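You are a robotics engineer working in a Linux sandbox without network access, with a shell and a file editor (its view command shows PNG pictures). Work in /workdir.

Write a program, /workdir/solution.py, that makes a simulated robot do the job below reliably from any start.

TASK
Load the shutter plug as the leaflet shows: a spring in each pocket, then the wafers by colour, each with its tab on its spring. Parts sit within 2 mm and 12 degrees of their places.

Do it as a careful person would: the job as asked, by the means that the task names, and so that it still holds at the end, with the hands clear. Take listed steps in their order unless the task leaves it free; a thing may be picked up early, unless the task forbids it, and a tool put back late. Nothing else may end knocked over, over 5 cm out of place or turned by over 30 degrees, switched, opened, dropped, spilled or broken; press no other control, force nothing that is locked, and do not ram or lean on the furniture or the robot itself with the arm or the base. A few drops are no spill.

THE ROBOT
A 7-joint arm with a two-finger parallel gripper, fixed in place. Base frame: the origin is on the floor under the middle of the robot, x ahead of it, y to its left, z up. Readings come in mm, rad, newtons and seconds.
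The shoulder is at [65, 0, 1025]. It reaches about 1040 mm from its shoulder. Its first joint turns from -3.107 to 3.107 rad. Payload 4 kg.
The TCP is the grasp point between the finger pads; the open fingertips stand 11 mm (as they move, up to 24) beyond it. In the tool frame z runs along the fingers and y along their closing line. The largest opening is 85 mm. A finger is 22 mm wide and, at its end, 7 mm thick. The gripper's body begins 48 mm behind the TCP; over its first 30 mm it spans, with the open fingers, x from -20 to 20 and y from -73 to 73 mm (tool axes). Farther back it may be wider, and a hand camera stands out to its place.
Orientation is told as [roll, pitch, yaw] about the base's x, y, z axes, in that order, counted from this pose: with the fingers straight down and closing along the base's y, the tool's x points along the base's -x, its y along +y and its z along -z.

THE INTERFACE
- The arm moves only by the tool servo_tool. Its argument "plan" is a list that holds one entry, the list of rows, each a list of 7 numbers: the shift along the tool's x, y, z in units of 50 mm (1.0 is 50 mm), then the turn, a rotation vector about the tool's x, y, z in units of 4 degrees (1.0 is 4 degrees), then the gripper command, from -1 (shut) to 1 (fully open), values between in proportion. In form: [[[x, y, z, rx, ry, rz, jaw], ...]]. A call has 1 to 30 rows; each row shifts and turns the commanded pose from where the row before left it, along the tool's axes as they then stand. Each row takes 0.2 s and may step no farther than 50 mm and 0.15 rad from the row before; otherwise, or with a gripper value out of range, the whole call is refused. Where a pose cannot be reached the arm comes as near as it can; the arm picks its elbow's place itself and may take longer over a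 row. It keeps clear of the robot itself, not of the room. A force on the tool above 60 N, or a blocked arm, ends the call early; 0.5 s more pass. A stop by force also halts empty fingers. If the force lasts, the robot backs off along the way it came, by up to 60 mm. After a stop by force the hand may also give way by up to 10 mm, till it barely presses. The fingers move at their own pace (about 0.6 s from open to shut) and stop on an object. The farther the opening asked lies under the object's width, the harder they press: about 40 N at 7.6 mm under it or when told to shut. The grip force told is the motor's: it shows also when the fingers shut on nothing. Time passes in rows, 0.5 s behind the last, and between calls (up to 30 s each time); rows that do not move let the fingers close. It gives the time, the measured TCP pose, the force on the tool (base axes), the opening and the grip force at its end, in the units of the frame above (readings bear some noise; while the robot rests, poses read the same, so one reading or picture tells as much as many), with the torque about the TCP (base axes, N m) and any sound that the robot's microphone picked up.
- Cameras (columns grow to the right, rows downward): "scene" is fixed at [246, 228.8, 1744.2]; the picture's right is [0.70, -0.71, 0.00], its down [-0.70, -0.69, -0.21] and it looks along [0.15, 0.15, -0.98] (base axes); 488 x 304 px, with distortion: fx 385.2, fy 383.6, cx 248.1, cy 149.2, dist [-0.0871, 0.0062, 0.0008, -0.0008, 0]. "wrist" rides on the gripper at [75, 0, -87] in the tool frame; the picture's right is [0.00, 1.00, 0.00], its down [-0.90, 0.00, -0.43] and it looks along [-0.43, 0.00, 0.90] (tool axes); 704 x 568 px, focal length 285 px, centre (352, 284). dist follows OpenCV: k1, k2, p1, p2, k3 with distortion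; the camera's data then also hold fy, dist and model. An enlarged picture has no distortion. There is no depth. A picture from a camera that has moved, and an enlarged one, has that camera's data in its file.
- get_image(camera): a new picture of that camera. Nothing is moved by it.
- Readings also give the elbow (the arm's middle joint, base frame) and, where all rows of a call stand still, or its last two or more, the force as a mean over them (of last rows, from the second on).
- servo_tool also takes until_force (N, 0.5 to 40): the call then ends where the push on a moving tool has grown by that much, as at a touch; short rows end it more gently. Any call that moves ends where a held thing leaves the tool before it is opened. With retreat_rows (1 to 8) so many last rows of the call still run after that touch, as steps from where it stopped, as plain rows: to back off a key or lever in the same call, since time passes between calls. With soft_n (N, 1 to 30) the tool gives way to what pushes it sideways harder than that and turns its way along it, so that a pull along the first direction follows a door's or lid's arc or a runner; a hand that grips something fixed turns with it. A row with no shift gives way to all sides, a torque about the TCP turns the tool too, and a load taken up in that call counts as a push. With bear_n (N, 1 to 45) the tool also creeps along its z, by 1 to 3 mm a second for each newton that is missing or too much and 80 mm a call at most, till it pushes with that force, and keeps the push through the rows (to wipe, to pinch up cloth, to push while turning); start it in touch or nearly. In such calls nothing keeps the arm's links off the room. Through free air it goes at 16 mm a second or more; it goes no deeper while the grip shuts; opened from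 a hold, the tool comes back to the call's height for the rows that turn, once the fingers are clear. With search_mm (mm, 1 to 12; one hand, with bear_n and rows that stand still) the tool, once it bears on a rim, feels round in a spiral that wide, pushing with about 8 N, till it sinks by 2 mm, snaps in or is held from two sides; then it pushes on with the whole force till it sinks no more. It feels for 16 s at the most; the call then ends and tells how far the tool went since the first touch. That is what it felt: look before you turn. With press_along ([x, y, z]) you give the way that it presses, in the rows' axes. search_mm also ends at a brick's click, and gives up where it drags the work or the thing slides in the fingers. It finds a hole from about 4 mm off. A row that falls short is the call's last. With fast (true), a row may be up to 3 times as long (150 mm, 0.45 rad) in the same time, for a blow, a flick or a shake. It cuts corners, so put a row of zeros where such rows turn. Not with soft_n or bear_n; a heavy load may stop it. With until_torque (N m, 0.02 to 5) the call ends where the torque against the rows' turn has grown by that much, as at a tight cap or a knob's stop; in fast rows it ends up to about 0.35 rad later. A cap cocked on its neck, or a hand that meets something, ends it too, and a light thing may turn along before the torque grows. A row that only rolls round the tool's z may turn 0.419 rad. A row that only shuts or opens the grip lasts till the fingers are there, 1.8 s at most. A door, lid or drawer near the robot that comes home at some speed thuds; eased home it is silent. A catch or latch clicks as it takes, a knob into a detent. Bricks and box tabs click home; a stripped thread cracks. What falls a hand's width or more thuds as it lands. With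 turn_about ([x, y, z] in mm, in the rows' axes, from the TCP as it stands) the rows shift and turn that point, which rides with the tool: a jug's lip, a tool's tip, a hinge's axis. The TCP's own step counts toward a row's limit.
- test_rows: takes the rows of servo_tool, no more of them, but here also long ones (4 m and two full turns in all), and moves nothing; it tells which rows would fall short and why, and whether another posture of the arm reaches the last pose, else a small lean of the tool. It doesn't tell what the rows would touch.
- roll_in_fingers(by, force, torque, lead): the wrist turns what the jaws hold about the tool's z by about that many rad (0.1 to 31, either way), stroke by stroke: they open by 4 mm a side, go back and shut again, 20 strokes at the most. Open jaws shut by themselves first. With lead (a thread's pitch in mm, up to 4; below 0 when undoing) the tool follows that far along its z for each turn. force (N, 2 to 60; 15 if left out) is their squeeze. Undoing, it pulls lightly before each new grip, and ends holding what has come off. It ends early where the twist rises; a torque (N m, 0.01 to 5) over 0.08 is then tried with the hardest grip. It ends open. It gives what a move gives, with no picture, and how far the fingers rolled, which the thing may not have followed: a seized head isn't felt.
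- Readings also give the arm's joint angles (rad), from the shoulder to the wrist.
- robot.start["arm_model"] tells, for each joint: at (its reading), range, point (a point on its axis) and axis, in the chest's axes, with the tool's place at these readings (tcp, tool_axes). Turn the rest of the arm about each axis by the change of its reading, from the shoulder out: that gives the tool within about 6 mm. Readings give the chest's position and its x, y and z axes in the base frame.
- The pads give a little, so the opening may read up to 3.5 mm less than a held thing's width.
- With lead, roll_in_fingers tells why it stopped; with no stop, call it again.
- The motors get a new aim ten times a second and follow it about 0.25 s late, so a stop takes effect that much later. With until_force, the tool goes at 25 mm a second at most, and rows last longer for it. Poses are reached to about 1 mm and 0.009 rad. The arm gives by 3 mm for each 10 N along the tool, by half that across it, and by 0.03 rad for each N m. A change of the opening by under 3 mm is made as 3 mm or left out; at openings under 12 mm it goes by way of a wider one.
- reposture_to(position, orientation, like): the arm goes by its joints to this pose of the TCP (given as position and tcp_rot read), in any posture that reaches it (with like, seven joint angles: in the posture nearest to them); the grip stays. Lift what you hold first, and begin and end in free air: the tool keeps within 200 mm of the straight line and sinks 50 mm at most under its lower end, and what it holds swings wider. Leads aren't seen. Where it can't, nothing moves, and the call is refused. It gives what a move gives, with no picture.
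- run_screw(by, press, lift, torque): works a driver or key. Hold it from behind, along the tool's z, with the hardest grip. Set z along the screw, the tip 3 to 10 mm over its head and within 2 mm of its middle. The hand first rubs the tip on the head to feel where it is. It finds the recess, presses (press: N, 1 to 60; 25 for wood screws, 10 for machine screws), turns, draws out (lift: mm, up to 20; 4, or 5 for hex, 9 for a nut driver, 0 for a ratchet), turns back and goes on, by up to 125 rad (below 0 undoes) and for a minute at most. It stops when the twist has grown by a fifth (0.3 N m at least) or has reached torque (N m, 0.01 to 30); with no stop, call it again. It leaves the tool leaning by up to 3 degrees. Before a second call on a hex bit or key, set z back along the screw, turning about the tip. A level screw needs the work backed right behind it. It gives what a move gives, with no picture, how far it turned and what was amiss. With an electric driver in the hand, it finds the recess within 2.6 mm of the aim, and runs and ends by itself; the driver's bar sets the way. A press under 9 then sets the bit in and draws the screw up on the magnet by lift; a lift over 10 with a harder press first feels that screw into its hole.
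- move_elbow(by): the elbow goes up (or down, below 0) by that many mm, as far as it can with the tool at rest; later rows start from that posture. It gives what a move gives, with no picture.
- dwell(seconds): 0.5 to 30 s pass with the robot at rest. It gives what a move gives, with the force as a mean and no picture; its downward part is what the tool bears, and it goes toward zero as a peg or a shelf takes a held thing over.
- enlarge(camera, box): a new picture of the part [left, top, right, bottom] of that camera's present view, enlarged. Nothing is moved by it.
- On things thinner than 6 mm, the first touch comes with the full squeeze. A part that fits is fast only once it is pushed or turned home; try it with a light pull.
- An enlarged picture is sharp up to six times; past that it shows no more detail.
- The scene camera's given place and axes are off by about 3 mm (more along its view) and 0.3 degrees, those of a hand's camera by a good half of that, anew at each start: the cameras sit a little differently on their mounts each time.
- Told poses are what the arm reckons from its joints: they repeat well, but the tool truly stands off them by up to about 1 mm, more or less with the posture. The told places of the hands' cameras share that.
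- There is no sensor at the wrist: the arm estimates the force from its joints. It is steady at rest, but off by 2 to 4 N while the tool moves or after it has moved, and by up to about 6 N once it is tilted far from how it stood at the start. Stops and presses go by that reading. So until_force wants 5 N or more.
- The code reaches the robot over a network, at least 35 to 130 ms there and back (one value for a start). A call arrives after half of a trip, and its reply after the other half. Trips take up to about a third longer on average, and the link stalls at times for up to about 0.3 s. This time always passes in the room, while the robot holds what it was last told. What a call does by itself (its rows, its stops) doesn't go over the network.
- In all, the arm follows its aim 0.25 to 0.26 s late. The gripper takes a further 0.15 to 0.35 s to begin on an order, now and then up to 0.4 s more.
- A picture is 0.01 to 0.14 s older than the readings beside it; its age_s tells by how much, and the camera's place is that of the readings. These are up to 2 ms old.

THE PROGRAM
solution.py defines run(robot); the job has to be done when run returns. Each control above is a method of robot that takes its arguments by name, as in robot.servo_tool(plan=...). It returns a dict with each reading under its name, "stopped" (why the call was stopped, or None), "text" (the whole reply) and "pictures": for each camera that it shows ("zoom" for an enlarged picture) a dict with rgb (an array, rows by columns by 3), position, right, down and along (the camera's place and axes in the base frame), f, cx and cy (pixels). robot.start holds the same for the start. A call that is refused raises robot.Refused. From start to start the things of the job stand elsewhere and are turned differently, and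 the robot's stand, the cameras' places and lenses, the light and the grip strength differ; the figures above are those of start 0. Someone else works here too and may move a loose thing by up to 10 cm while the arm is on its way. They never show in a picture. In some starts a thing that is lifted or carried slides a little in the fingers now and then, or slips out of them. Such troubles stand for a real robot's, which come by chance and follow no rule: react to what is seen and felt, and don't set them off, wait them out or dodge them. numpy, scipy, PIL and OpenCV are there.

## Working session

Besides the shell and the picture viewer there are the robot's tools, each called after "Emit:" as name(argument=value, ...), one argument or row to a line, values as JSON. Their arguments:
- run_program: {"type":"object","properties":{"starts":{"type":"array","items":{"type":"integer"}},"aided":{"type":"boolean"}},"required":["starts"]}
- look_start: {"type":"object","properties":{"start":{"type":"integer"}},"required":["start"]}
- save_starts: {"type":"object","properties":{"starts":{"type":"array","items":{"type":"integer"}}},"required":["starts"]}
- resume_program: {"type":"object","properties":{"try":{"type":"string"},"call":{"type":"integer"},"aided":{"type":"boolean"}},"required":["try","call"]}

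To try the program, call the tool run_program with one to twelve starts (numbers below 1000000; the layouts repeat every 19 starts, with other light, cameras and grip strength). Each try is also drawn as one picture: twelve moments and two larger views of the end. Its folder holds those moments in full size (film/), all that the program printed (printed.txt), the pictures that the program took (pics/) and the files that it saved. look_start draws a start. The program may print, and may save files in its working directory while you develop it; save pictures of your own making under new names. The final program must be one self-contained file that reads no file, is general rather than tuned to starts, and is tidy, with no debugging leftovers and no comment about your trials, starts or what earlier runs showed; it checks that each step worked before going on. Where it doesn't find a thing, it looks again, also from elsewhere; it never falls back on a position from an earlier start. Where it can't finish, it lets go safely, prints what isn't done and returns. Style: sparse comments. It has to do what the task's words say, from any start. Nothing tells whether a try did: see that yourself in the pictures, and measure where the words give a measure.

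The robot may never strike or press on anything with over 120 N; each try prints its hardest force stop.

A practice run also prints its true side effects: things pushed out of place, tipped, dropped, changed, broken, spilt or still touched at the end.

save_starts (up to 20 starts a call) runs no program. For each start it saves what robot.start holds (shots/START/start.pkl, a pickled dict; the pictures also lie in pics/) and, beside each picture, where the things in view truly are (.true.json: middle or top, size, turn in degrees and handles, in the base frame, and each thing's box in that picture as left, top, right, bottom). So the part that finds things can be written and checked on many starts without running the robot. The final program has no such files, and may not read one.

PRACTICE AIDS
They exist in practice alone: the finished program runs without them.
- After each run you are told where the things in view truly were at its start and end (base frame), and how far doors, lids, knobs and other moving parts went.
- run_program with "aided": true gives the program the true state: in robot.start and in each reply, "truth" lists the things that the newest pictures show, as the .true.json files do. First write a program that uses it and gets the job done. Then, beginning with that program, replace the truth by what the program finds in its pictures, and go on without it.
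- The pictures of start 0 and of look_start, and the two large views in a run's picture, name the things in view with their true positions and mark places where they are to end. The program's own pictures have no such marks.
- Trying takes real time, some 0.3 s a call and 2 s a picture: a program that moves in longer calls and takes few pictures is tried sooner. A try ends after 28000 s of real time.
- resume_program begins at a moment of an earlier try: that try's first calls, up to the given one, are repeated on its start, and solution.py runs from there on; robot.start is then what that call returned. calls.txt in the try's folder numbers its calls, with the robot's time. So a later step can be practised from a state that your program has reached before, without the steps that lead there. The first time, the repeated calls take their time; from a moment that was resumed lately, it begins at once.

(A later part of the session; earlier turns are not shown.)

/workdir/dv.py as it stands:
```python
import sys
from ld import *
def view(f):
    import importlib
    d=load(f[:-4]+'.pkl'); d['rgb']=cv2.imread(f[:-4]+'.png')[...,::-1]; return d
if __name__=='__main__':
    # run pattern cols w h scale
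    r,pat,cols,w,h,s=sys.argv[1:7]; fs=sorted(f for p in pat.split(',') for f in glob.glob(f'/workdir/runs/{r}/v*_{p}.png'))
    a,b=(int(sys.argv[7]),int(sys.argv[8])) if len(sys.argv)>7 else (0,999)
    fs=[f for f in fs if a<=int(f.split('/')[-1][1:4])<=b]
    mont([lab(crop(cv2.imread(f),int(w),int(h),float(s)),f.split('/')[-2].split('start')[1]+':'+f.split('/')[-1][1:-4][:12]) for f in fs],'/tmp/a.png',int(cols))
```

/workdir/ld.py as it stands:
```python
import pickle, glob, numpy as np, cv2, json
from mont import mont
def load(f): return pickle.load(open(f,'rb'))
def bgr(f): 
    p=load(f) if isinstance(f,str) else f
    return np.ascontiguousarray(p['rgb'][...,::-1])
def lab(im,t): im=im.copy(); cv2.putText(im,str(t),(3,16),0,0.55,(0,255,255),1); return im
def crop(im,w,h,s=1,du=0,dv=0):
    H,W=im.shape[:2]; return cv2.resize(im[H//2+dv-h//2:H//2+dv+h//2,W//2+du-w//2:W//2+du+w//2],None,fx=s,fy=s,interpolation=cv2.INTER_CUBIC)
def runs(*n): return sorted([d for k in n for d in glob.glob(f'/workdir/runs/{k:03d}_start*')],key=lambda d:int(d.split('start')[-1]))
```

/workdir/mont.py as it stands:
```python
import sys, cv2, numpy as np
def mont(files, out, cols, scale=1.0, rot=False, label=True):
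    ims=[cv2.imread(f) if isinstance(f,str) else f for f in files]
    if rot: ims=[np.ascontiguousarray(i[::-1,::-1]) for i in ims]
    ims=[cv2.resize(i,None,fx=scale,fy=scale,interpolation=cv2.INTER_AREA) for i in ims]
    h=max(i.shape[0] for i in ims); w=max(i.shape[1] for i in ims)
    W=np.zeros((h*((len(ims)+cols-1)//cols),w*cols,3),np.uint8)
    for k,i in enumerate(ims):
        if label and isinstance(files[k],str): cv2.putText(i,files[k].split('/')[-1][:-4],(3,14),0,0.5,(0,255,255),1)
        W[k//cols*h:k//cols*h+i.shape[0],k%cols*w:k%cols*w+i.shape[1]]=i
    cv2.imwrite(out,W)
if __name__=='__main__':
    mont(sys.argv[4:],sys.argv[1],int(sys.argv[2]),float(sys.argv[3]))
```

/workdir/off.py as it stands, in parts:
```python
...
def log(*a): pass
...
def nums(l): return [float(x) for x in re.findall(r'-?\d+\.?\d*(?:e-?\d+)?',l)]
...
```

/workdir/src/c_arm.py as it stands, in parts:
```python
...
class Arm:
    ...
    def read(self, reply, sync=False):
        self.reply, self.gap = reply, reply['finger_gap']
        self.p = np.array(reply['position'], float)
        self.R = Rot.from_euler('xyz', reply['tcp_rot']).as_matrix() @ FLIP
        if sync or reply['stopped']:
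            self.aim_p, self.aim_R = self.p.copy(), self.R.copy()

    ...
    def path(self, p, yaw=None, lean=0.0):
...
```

View /tmp/a.png

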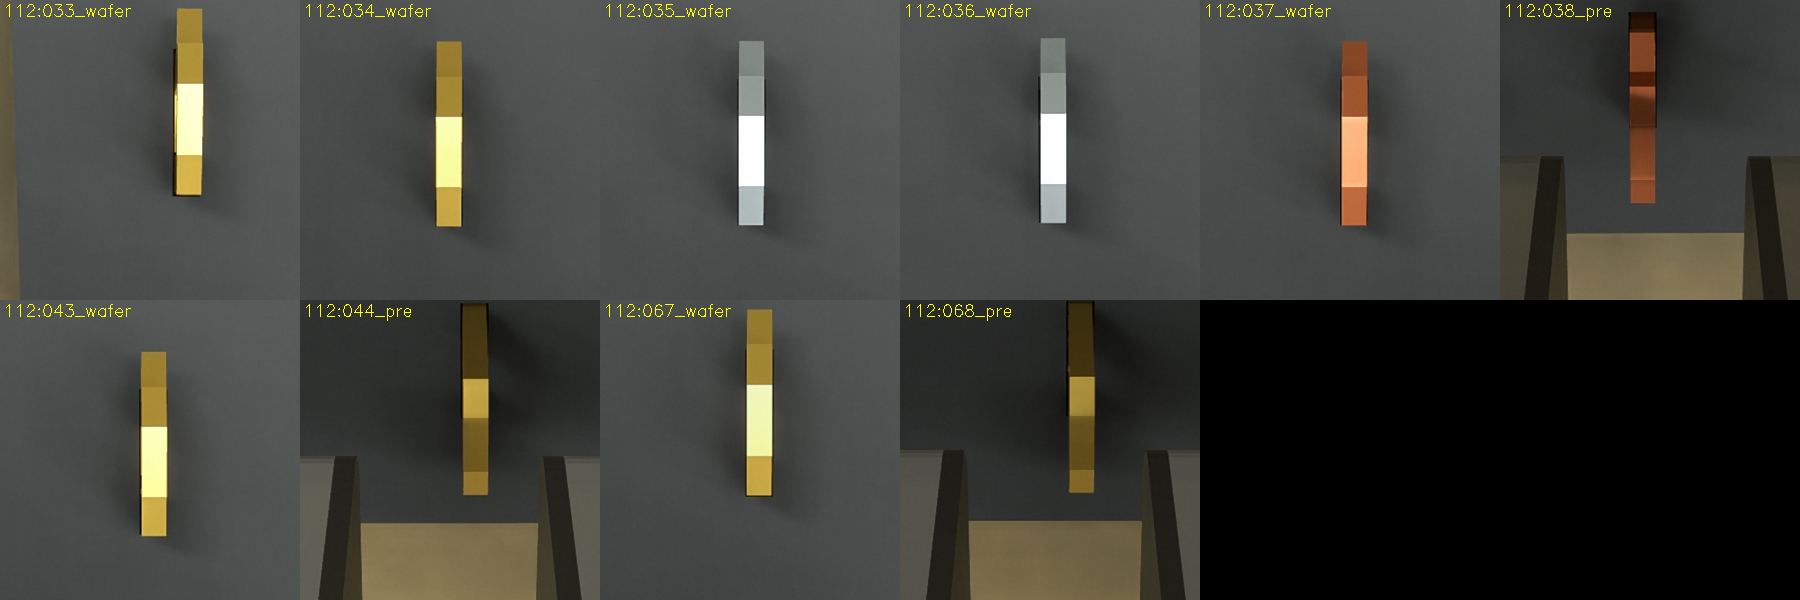

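```bash
cd /workdir && python3 - <<'E'
import sys; sys.path.insert(0,'/workdir')
from off import *
for d in sorted(glob.glob('runs/03[69]_*')+glob.glob('runs/028_*')):
    L=[nums(l) for l in open(d+'/log.txt') if l.startswith('side')]
    print(d, ' '.join(f'({a[0]:.1f},{a[1]:.1f}|{a[3]:.2f})' for a in L[:9]))
E
python3 - <<'E'
import cv2
im=cv2.imread('/workdir/runs/039_start113/film/11_1798s.png'); print(im.shape)
E
```

```text
runs/028_start1 (-0.2,0.2|1.00)
runs/028_start10 (0.1,-0.1|0.96)
runs/028_start11 (0.1,-0.1|0.93)
runs/028_start12 (-0.1,-0.7|0.92)
runs/028_start13 (-0.2,-0.1|0.81)
runs/028_start14 (0.0,-0.1|0.92)
runs/028_start15 (0.1,-0.1|0.76) (-0.3,-0.2|0.75)
runs/028_start17 (-0.1,0.0|0.96) (-0.2,0.5|1.00)
runs/028_start2 (-0.0,0.5|0.73)
runs/028_start3 (-0.1,0.1|1.00)
runs/028_start6 (0.0,0.2|0.75)
runs/028_start9 (-0.1,-0.1|1.00) (0.4,0.7|1.00)
runs/036_start100 (-0.1,-0.1|0.96) (0.4,-0.3|0.80) (0.2,-0.0|0.99) (0.5,-0.1|0.89) (0.0,-0.4|0.94) (0.7,-0.1|1.00)
runs/036_start101 (-0.2,0.1|0.68) (0.8,0.2|0.75) (-0.2,-0.4|0.75) (-0.0,0.3|0.75) (-0.0,-0.0|0.75) (-0.0,-0.2|0.75)
runs/036_start102 (-0.1,-0.1|0.92) (1.1,-0.1|1.00) (-0.3,0.0|1.00) (0.9,0.1|0.82) (0.1,0.1|1.00) (0.6,0.2|0.81)
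runs/036_start103 (-0.2,0.0|0.88) (0.5,0.3|0.77) (-0.1,0.0|0.98) (0.8,0.4|0.80) (-0.2,-0.1|0.95) (0.3,0.3|0.79)
runs/036_start104 (0.3,-0.2|0.94) (-0.1,0.1|0.75) (-0.2,-0.5|0.83) (0.0,0.6|0.75) (-0.2,-0.5|0.90) (0.3,0.2|0.83)
runs/036_start105 (-0.3,-0.1|0.89) (0.1,-0.1|1.00) (0.0,-0.1|0.75) (0.0,0.4|0.75) (0.1,0.1|1.00) (0.3,-0.0|0.99)
runs/036_start106 (-0.1,0.2|0.90) (0.9,0.2|0.75) (0.4,0.6|0.93) (0.3,-0.1|0.89) (-0.0,0.3|0.93) (0.3,-0.1|0.75)
runs/036_start107 
runs/036_start108 
runs/036_start109 
runs/036_start110 (0.0,0.0|0.76) (0.4,0.0|0.93) (-0.3,0.3|0.88) (0.5,0.3|0.94) (-0.3,0.1|0.87)
runs/036_start111 (-0.2,0.2|1.00) (0.7,-0.4|1.00) (0.0,0.4|1.00) (0.7,-0.2|1.00) (-0.2,0.3|1.00) (0.4,-0.3|1.00)
runs/039_start107 (-0.3,0.1|0.92) (0.4,0.0|0.76)
runs/039_start108 (-0.1,0.1|0.80) (0.2,0.0|0.76) (-0.2,-0.1|0.94) (0.7,0.6|0.94) (0.1,-0.2|0.82)
runs/039_start109 (-0.1,-0.1|0.94) (0.2,-0.0|0.85) (-0.0,0.3|0.94) (-0.1,-0.1|0.71) (-0.3,0.1|0.94) (0.2,0.1|0.88)
runs/039_start112 (0.1,-0.7|1.00) (1.0,2.0|0.85) (0.8,2.3|0.85) (0.8,2.1|0.81) (0.2,2.1|0.76) (0.6,2.1|0.86) (0.6,2.1|0.60) (0.4,2.1|0.80) (0.9,2.0|0.63)
runs/039_start113 (-0.1,0.1|0.98) (0.3,-0.3|0.75) (0.5,-0.4|1.00) (-0.2,0.7|0.75) (0.6,-0.3|0.75) (-0.0,0.3|0.75)
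runs/039_start114 (-0.2,0.1|1.00) (0.6,0.1|1.00) (0.3,0.0|0.75) (0.4,0.6|1.00) (-0.1,0.3|0.75) (0.7,0.3|1.00)
(400, 640, 3)
```

View /workdir/runs/039_start113/film.png

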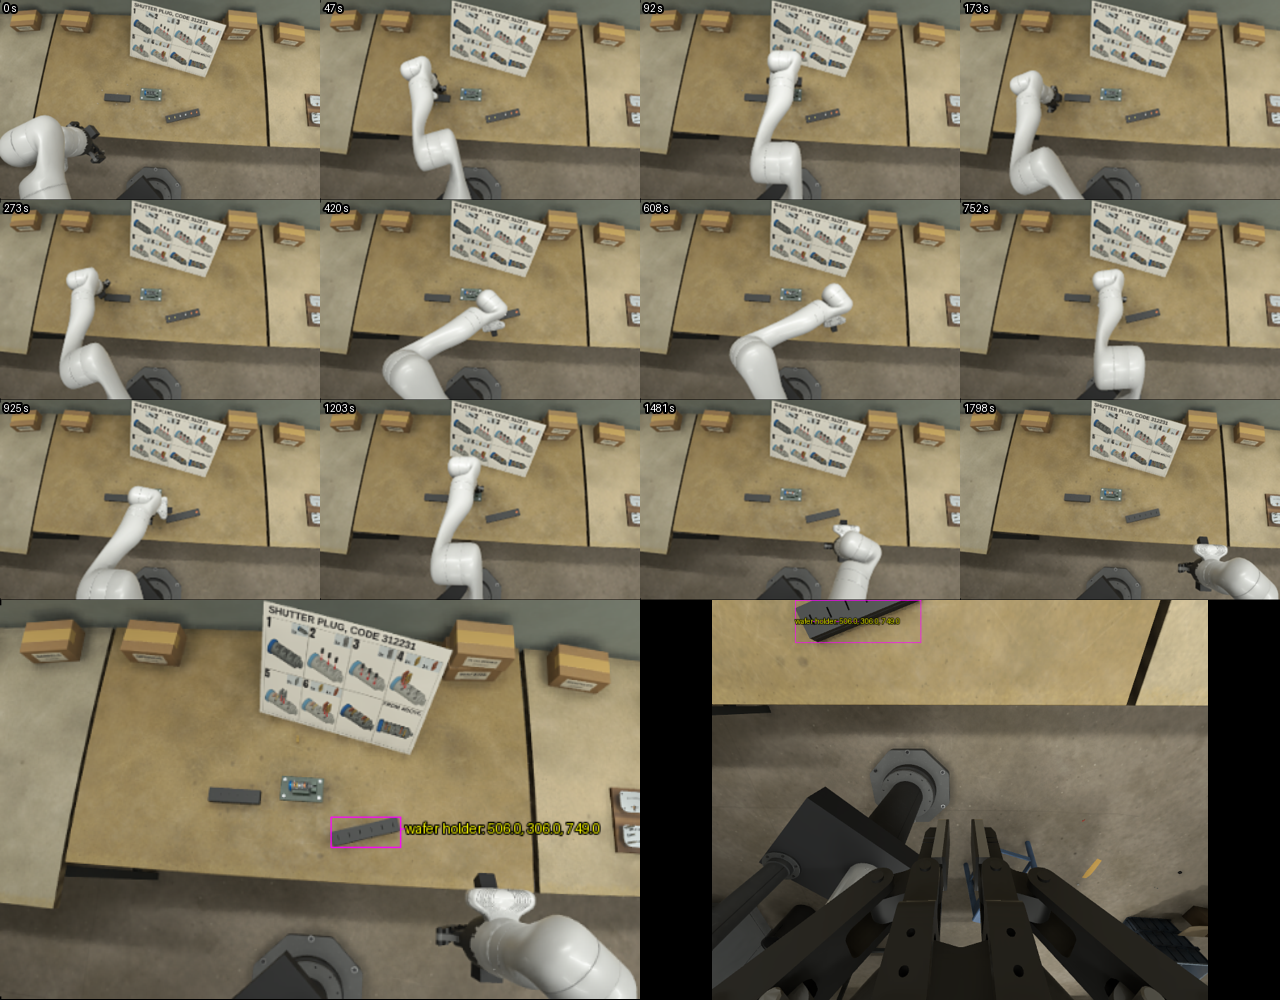

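```bash
cd /workdir && grep -nE "DROPPED|_three|_tile|^spot|_slots" runs/039_start113/log.txt | sed -n 1,60p | cut -c1-80 | tr '\n' ';'; python3 dv.py 039_start113 three,tile 4 704 568 0.65 44 70
```

```text
14:      [v007_tile t=26.6];15:spot [-173.97   -5.73  -28.  ];16:spot [-174.22  -62.67  -28.  ];17:spot [-127.31   46.56  -28.  ];18:spot [  0.1   -6.03 -28.  ];19:spot [  4.97 -14.68 -28.  ];68:      [v017_tile t=155.9];69:spot [-257.18    8.03  -28.  ];70:spot [-270.33  -63.08  -28.  ];89:      [v022_tile t=206.3];90:      [v023_tile t=208.6];91:spot [-82.99 -82.21 -28.  ];143:      [v035_slots t=343.5];190:      [v046_slots t=404.2];206:DROPPED 1 brass [-12.98  -0.37  22.84] 432.8;210:      [v050_tile t=438.1];211:spot [ 28.19   1.51 -28.  ];212:spot [-19.64   2.42 -28.  ];213:spot [ 13.55  16.27 -28.  ];214:spot [ -3.25  16.35 -28.  ];215:spot [  4.08 -14.95 -28.  ];216:spot [-11.79 -15.35 -28.  ];217:spot [ 19.95 -15.02 -28.  ];218:spot [  9.98   0.66 -28.  ];219:spot [-19.11  18.28 -28.  ];220:      [v051_slots t=440.4];229:      [v052_three t=441.9];230:      [v053_three t=443.6];231:      [v054_three t=445.5];239:      [v057_tile t=454.1];240:spot [-195.76 -408.57  -28.  ];241:spot [-131.89 -476.75  -28.  ];242:spot [-128.47 -497.06  -28.  ];243:spot [-155.55 -392.87  -28.  ];244:spot [-353.03 -568.19  -28.  ];245:spot [-221.58 -444.39  -28.  ];246:spot [-220.27 -411.96  -28.  ];247:spot [-233.85 -420.3   -28.  ];248:spot [-175.2  -402.12  -28.  ];249:spot [-184.84 -420.05  -28.  ];250:spot [-293.89 -491.91  -28.  ];251:spot [-250.47 -432.59  -28.  ];252:spot [-233.77 -456.    -28.  ];253:spot [-191.94 -388.98  -28.  ];254:spot [-375.33 -598.66  -28.  ];255:spot [-169.99 -386.28  -28.  ];256:spot [-296.38 -527.37  -28.  ];257:spot [-205.44 -435.36  -28.  ];258:spot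 [-155.63 -463.58  -28.  ];259:spot [-243.44 -480.93  -28.  ];260:spot [-209.95 -399.87  -28.  ];261:spot [-292.4  -469.51  -28.  ];262:spot [-264.09 -452.14  -28.  ];263:spot [-218.39 -460.27  -28.  ];264:spot [-135.07 -511.5   -28.  ];265:      [v058_slots t=457.2];274:      [v059_three t=458.6];275:      [v060_three t=460.3];276:      [v061_three t=462.2];309:      [v069_slots t=530.8];
```

View /tmp/a.png

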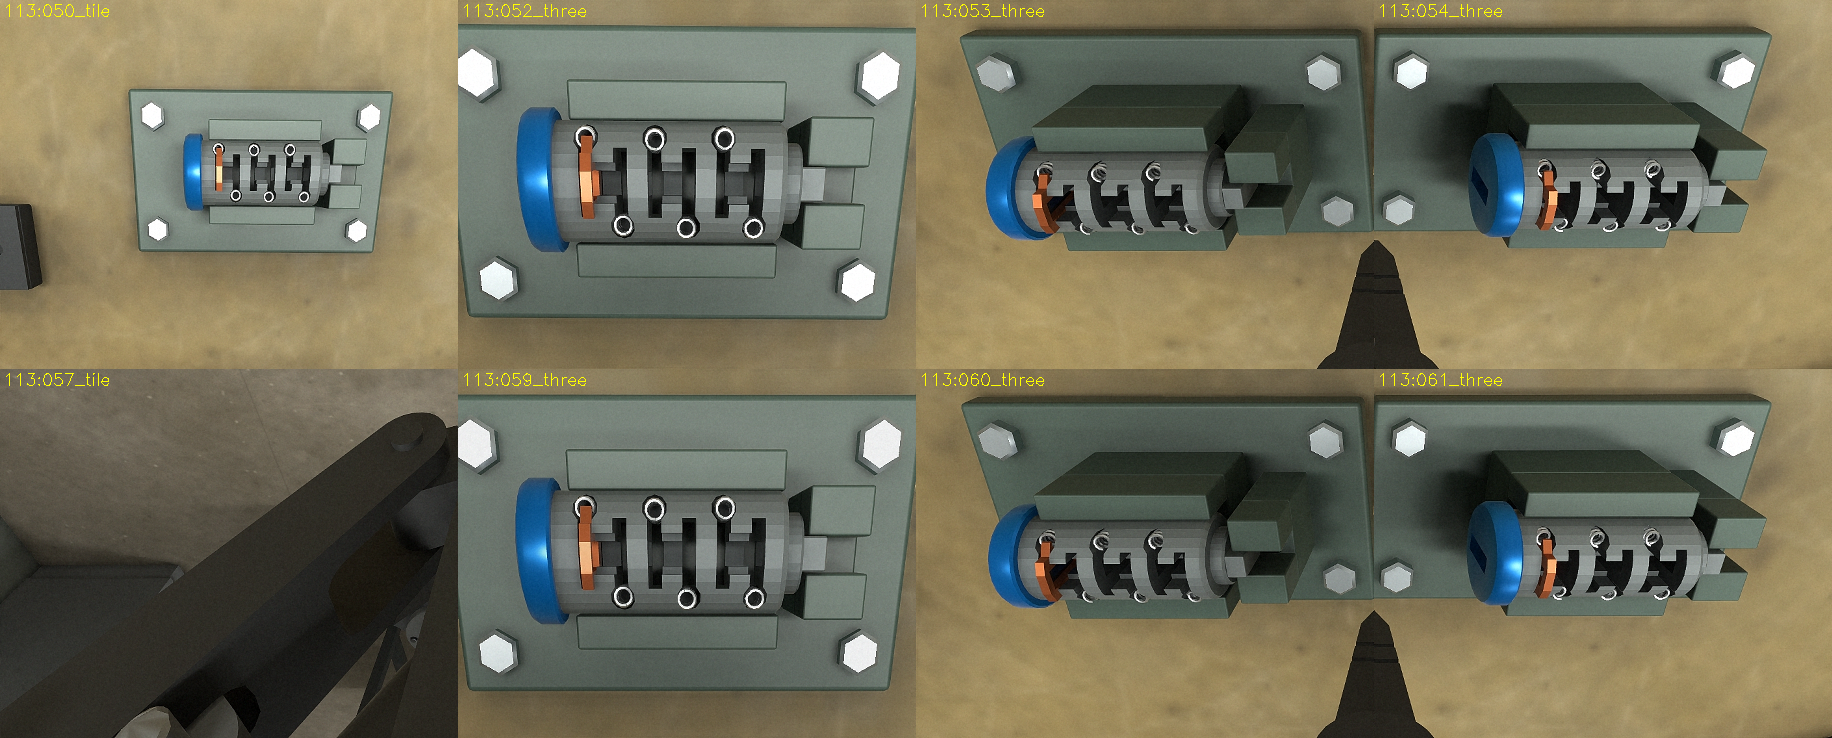

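```bash
cd /workdir && ls runs/039_start113/*_tile.png | tail -n +8 | wc -l; ls runs/039_start113/*_tile.png | sed 's/.*\/v//' | tr '\n' ' '; python3 - <<'E'
import sys,glob; sys.path.insert(0,'/workdir')
from ld import *
fs=sorted(glob.glob('/workdir/runs/039_start113/*_over.png'))
print(fs)
im=cv2.imread(fs[-1]); cv2.imwrite('/tmp/a.png',cv2.resize(im,None,fx=2.5,fy=2.5,interpolation=cv2.INTER_CUBIC))
E
```

```text
63
007_tile.png 017_tile.png 022_tile.png 023_tile.png 050_tile.png 057_tile.png 079_tile.png 089_tile.png 098_tile.png 105_tile.png 163_tile.png 188_tile.png 195_tile.png 196_tile.png 197_tile.png 198_tile.png 202_tile.png 203_tile.png 210_tile.png 211_tile.png 212_tile.png 213_tile.png 214_tile.png 215_tile.png 216_tile.png 224_tile.png 228_tile.png 229_tile.png 230_tile.png 231_tile.png 232_tile.png 233_tile.png 234_tile.png 235_tile.png 245_tile.png 246_tile.png 247_tile.png 248_tile.png 249_tile.png 250_tile.png 258_tile.png 265_tile.png 266_tile.png 267_tile.png 268_tile.png 269_tile.png 270_tile.png 271_tile.png 272_tile.png 282_tile.png 283_tile.png 284_tile.png 285_tile.png 286_tile.png 287_tile.png 295_tile.png 302_tile.png 303_tile.png 304_tile.png 305_tile.png 306_tile.png 307_tile.png 308_tile.png 309_tile.png 310_tile.png 311_tile.png 312_tile.png 328_tile.png 329_tile.png 330_tile.png ['/workdir/runs/039_start113/v005_over.png', '/workdir/runs/039_start113/v027_over.png', '/workdir/runs/039_start113/v036_over.png', '/workdir/runs/039_start113/v055_over.png', '/workdir/runs/039_start113/v062_over.png', '/workdir/runs/039_start113/v087_over.png', '/workdir/runs/039_start113/v091_over.png', '/workdir/runs/039_start113/v102_over.png', '/workdir/runs/039_start113/v113_over.png', '/workdir/runs/039_start113/v154_over.png', '/workdir/runs/039_start113/v168_over.png',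 '/workdir/runs/039_start113/v181_over.png', '/workdir/runs/039_start113/v217_over.png', '/workdir/runs/039_start113/v251_over.png', '/workdir/runs/039_start113/v288_over.png']
```

View /tmp/a.png

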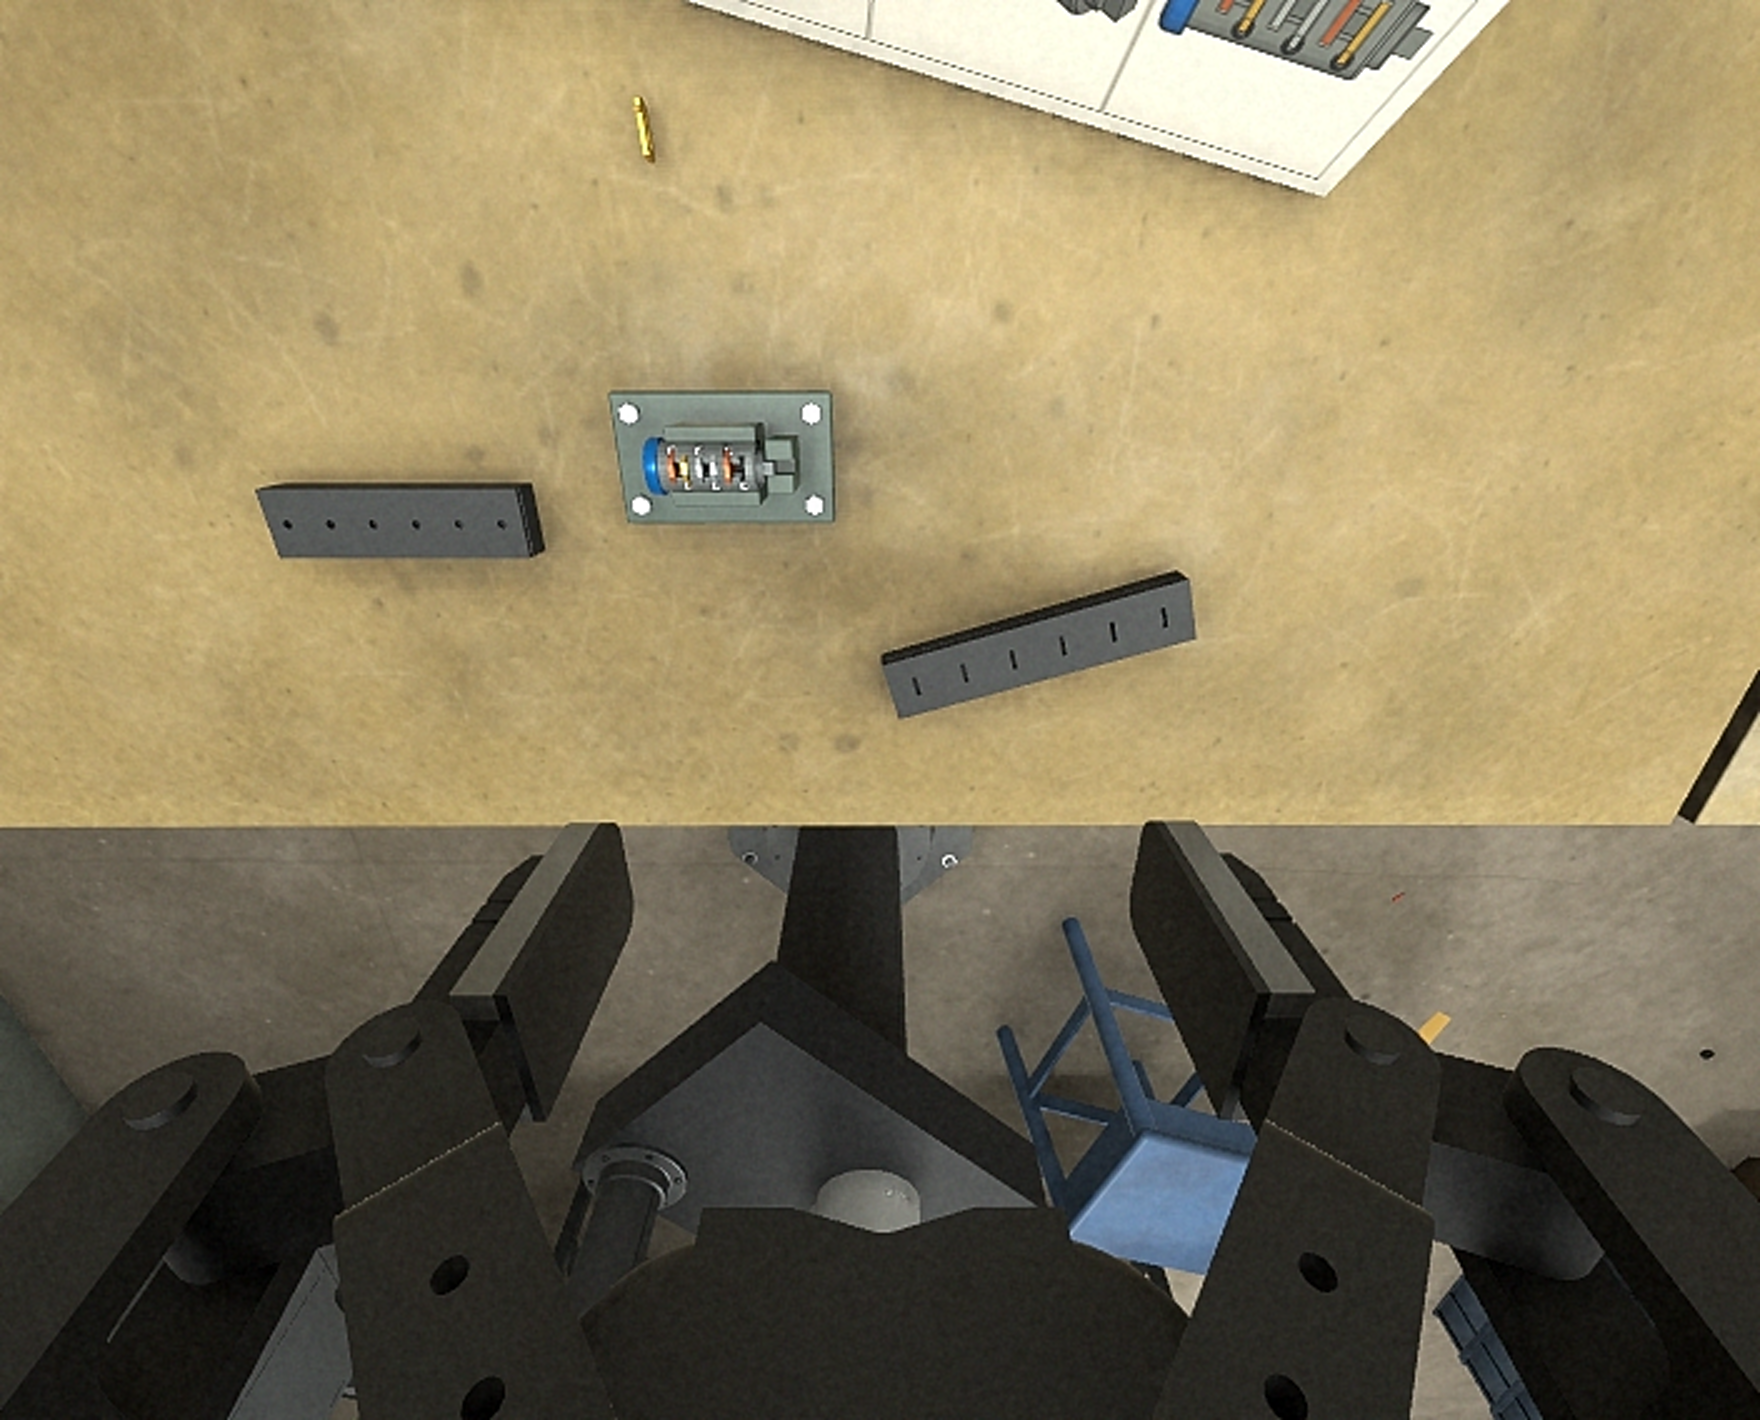

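```bash
cd /workdir && python3 - <<'E'
import sys,glob,re; sys.path.insert(0,'/workdir')
from ld import *
ims=[]
for s in (108,109,112,113,114):
    d=f'/workdir/runs/039_start{s}'; L=open(d+'/log.txt').read().split('\n')
    for i,l in enumerate(L):
        m=re.search(r'(v\d+_flat) ',l)
        if m:
            nxt=[x for x in L[i+1:i+6] if x.startswith(('flat held','MISSED'))]
            sh=[x for x in L[:i] if x.startswith('shift')]
            if not sh: continue
            w=float(sh[-1].split(']')[1].split()[0]); pin=sh[-1].split()[-1]
            if pin!='2' and abs(w-14.17)>.2:
                t=nxt[0].split()[2] if nxt[0].startswith('flat') else 'left'
                ims.append(lab(crop(cv2.imread(f'{d}/{m.group(1)}.png'),400,330,.75),f'{s}:{m.group(1)[1:4]} w{w:.1f} g{t}'))
mont(ims,'/tmp/a.png',6)
E
```

```text
(no output)
```

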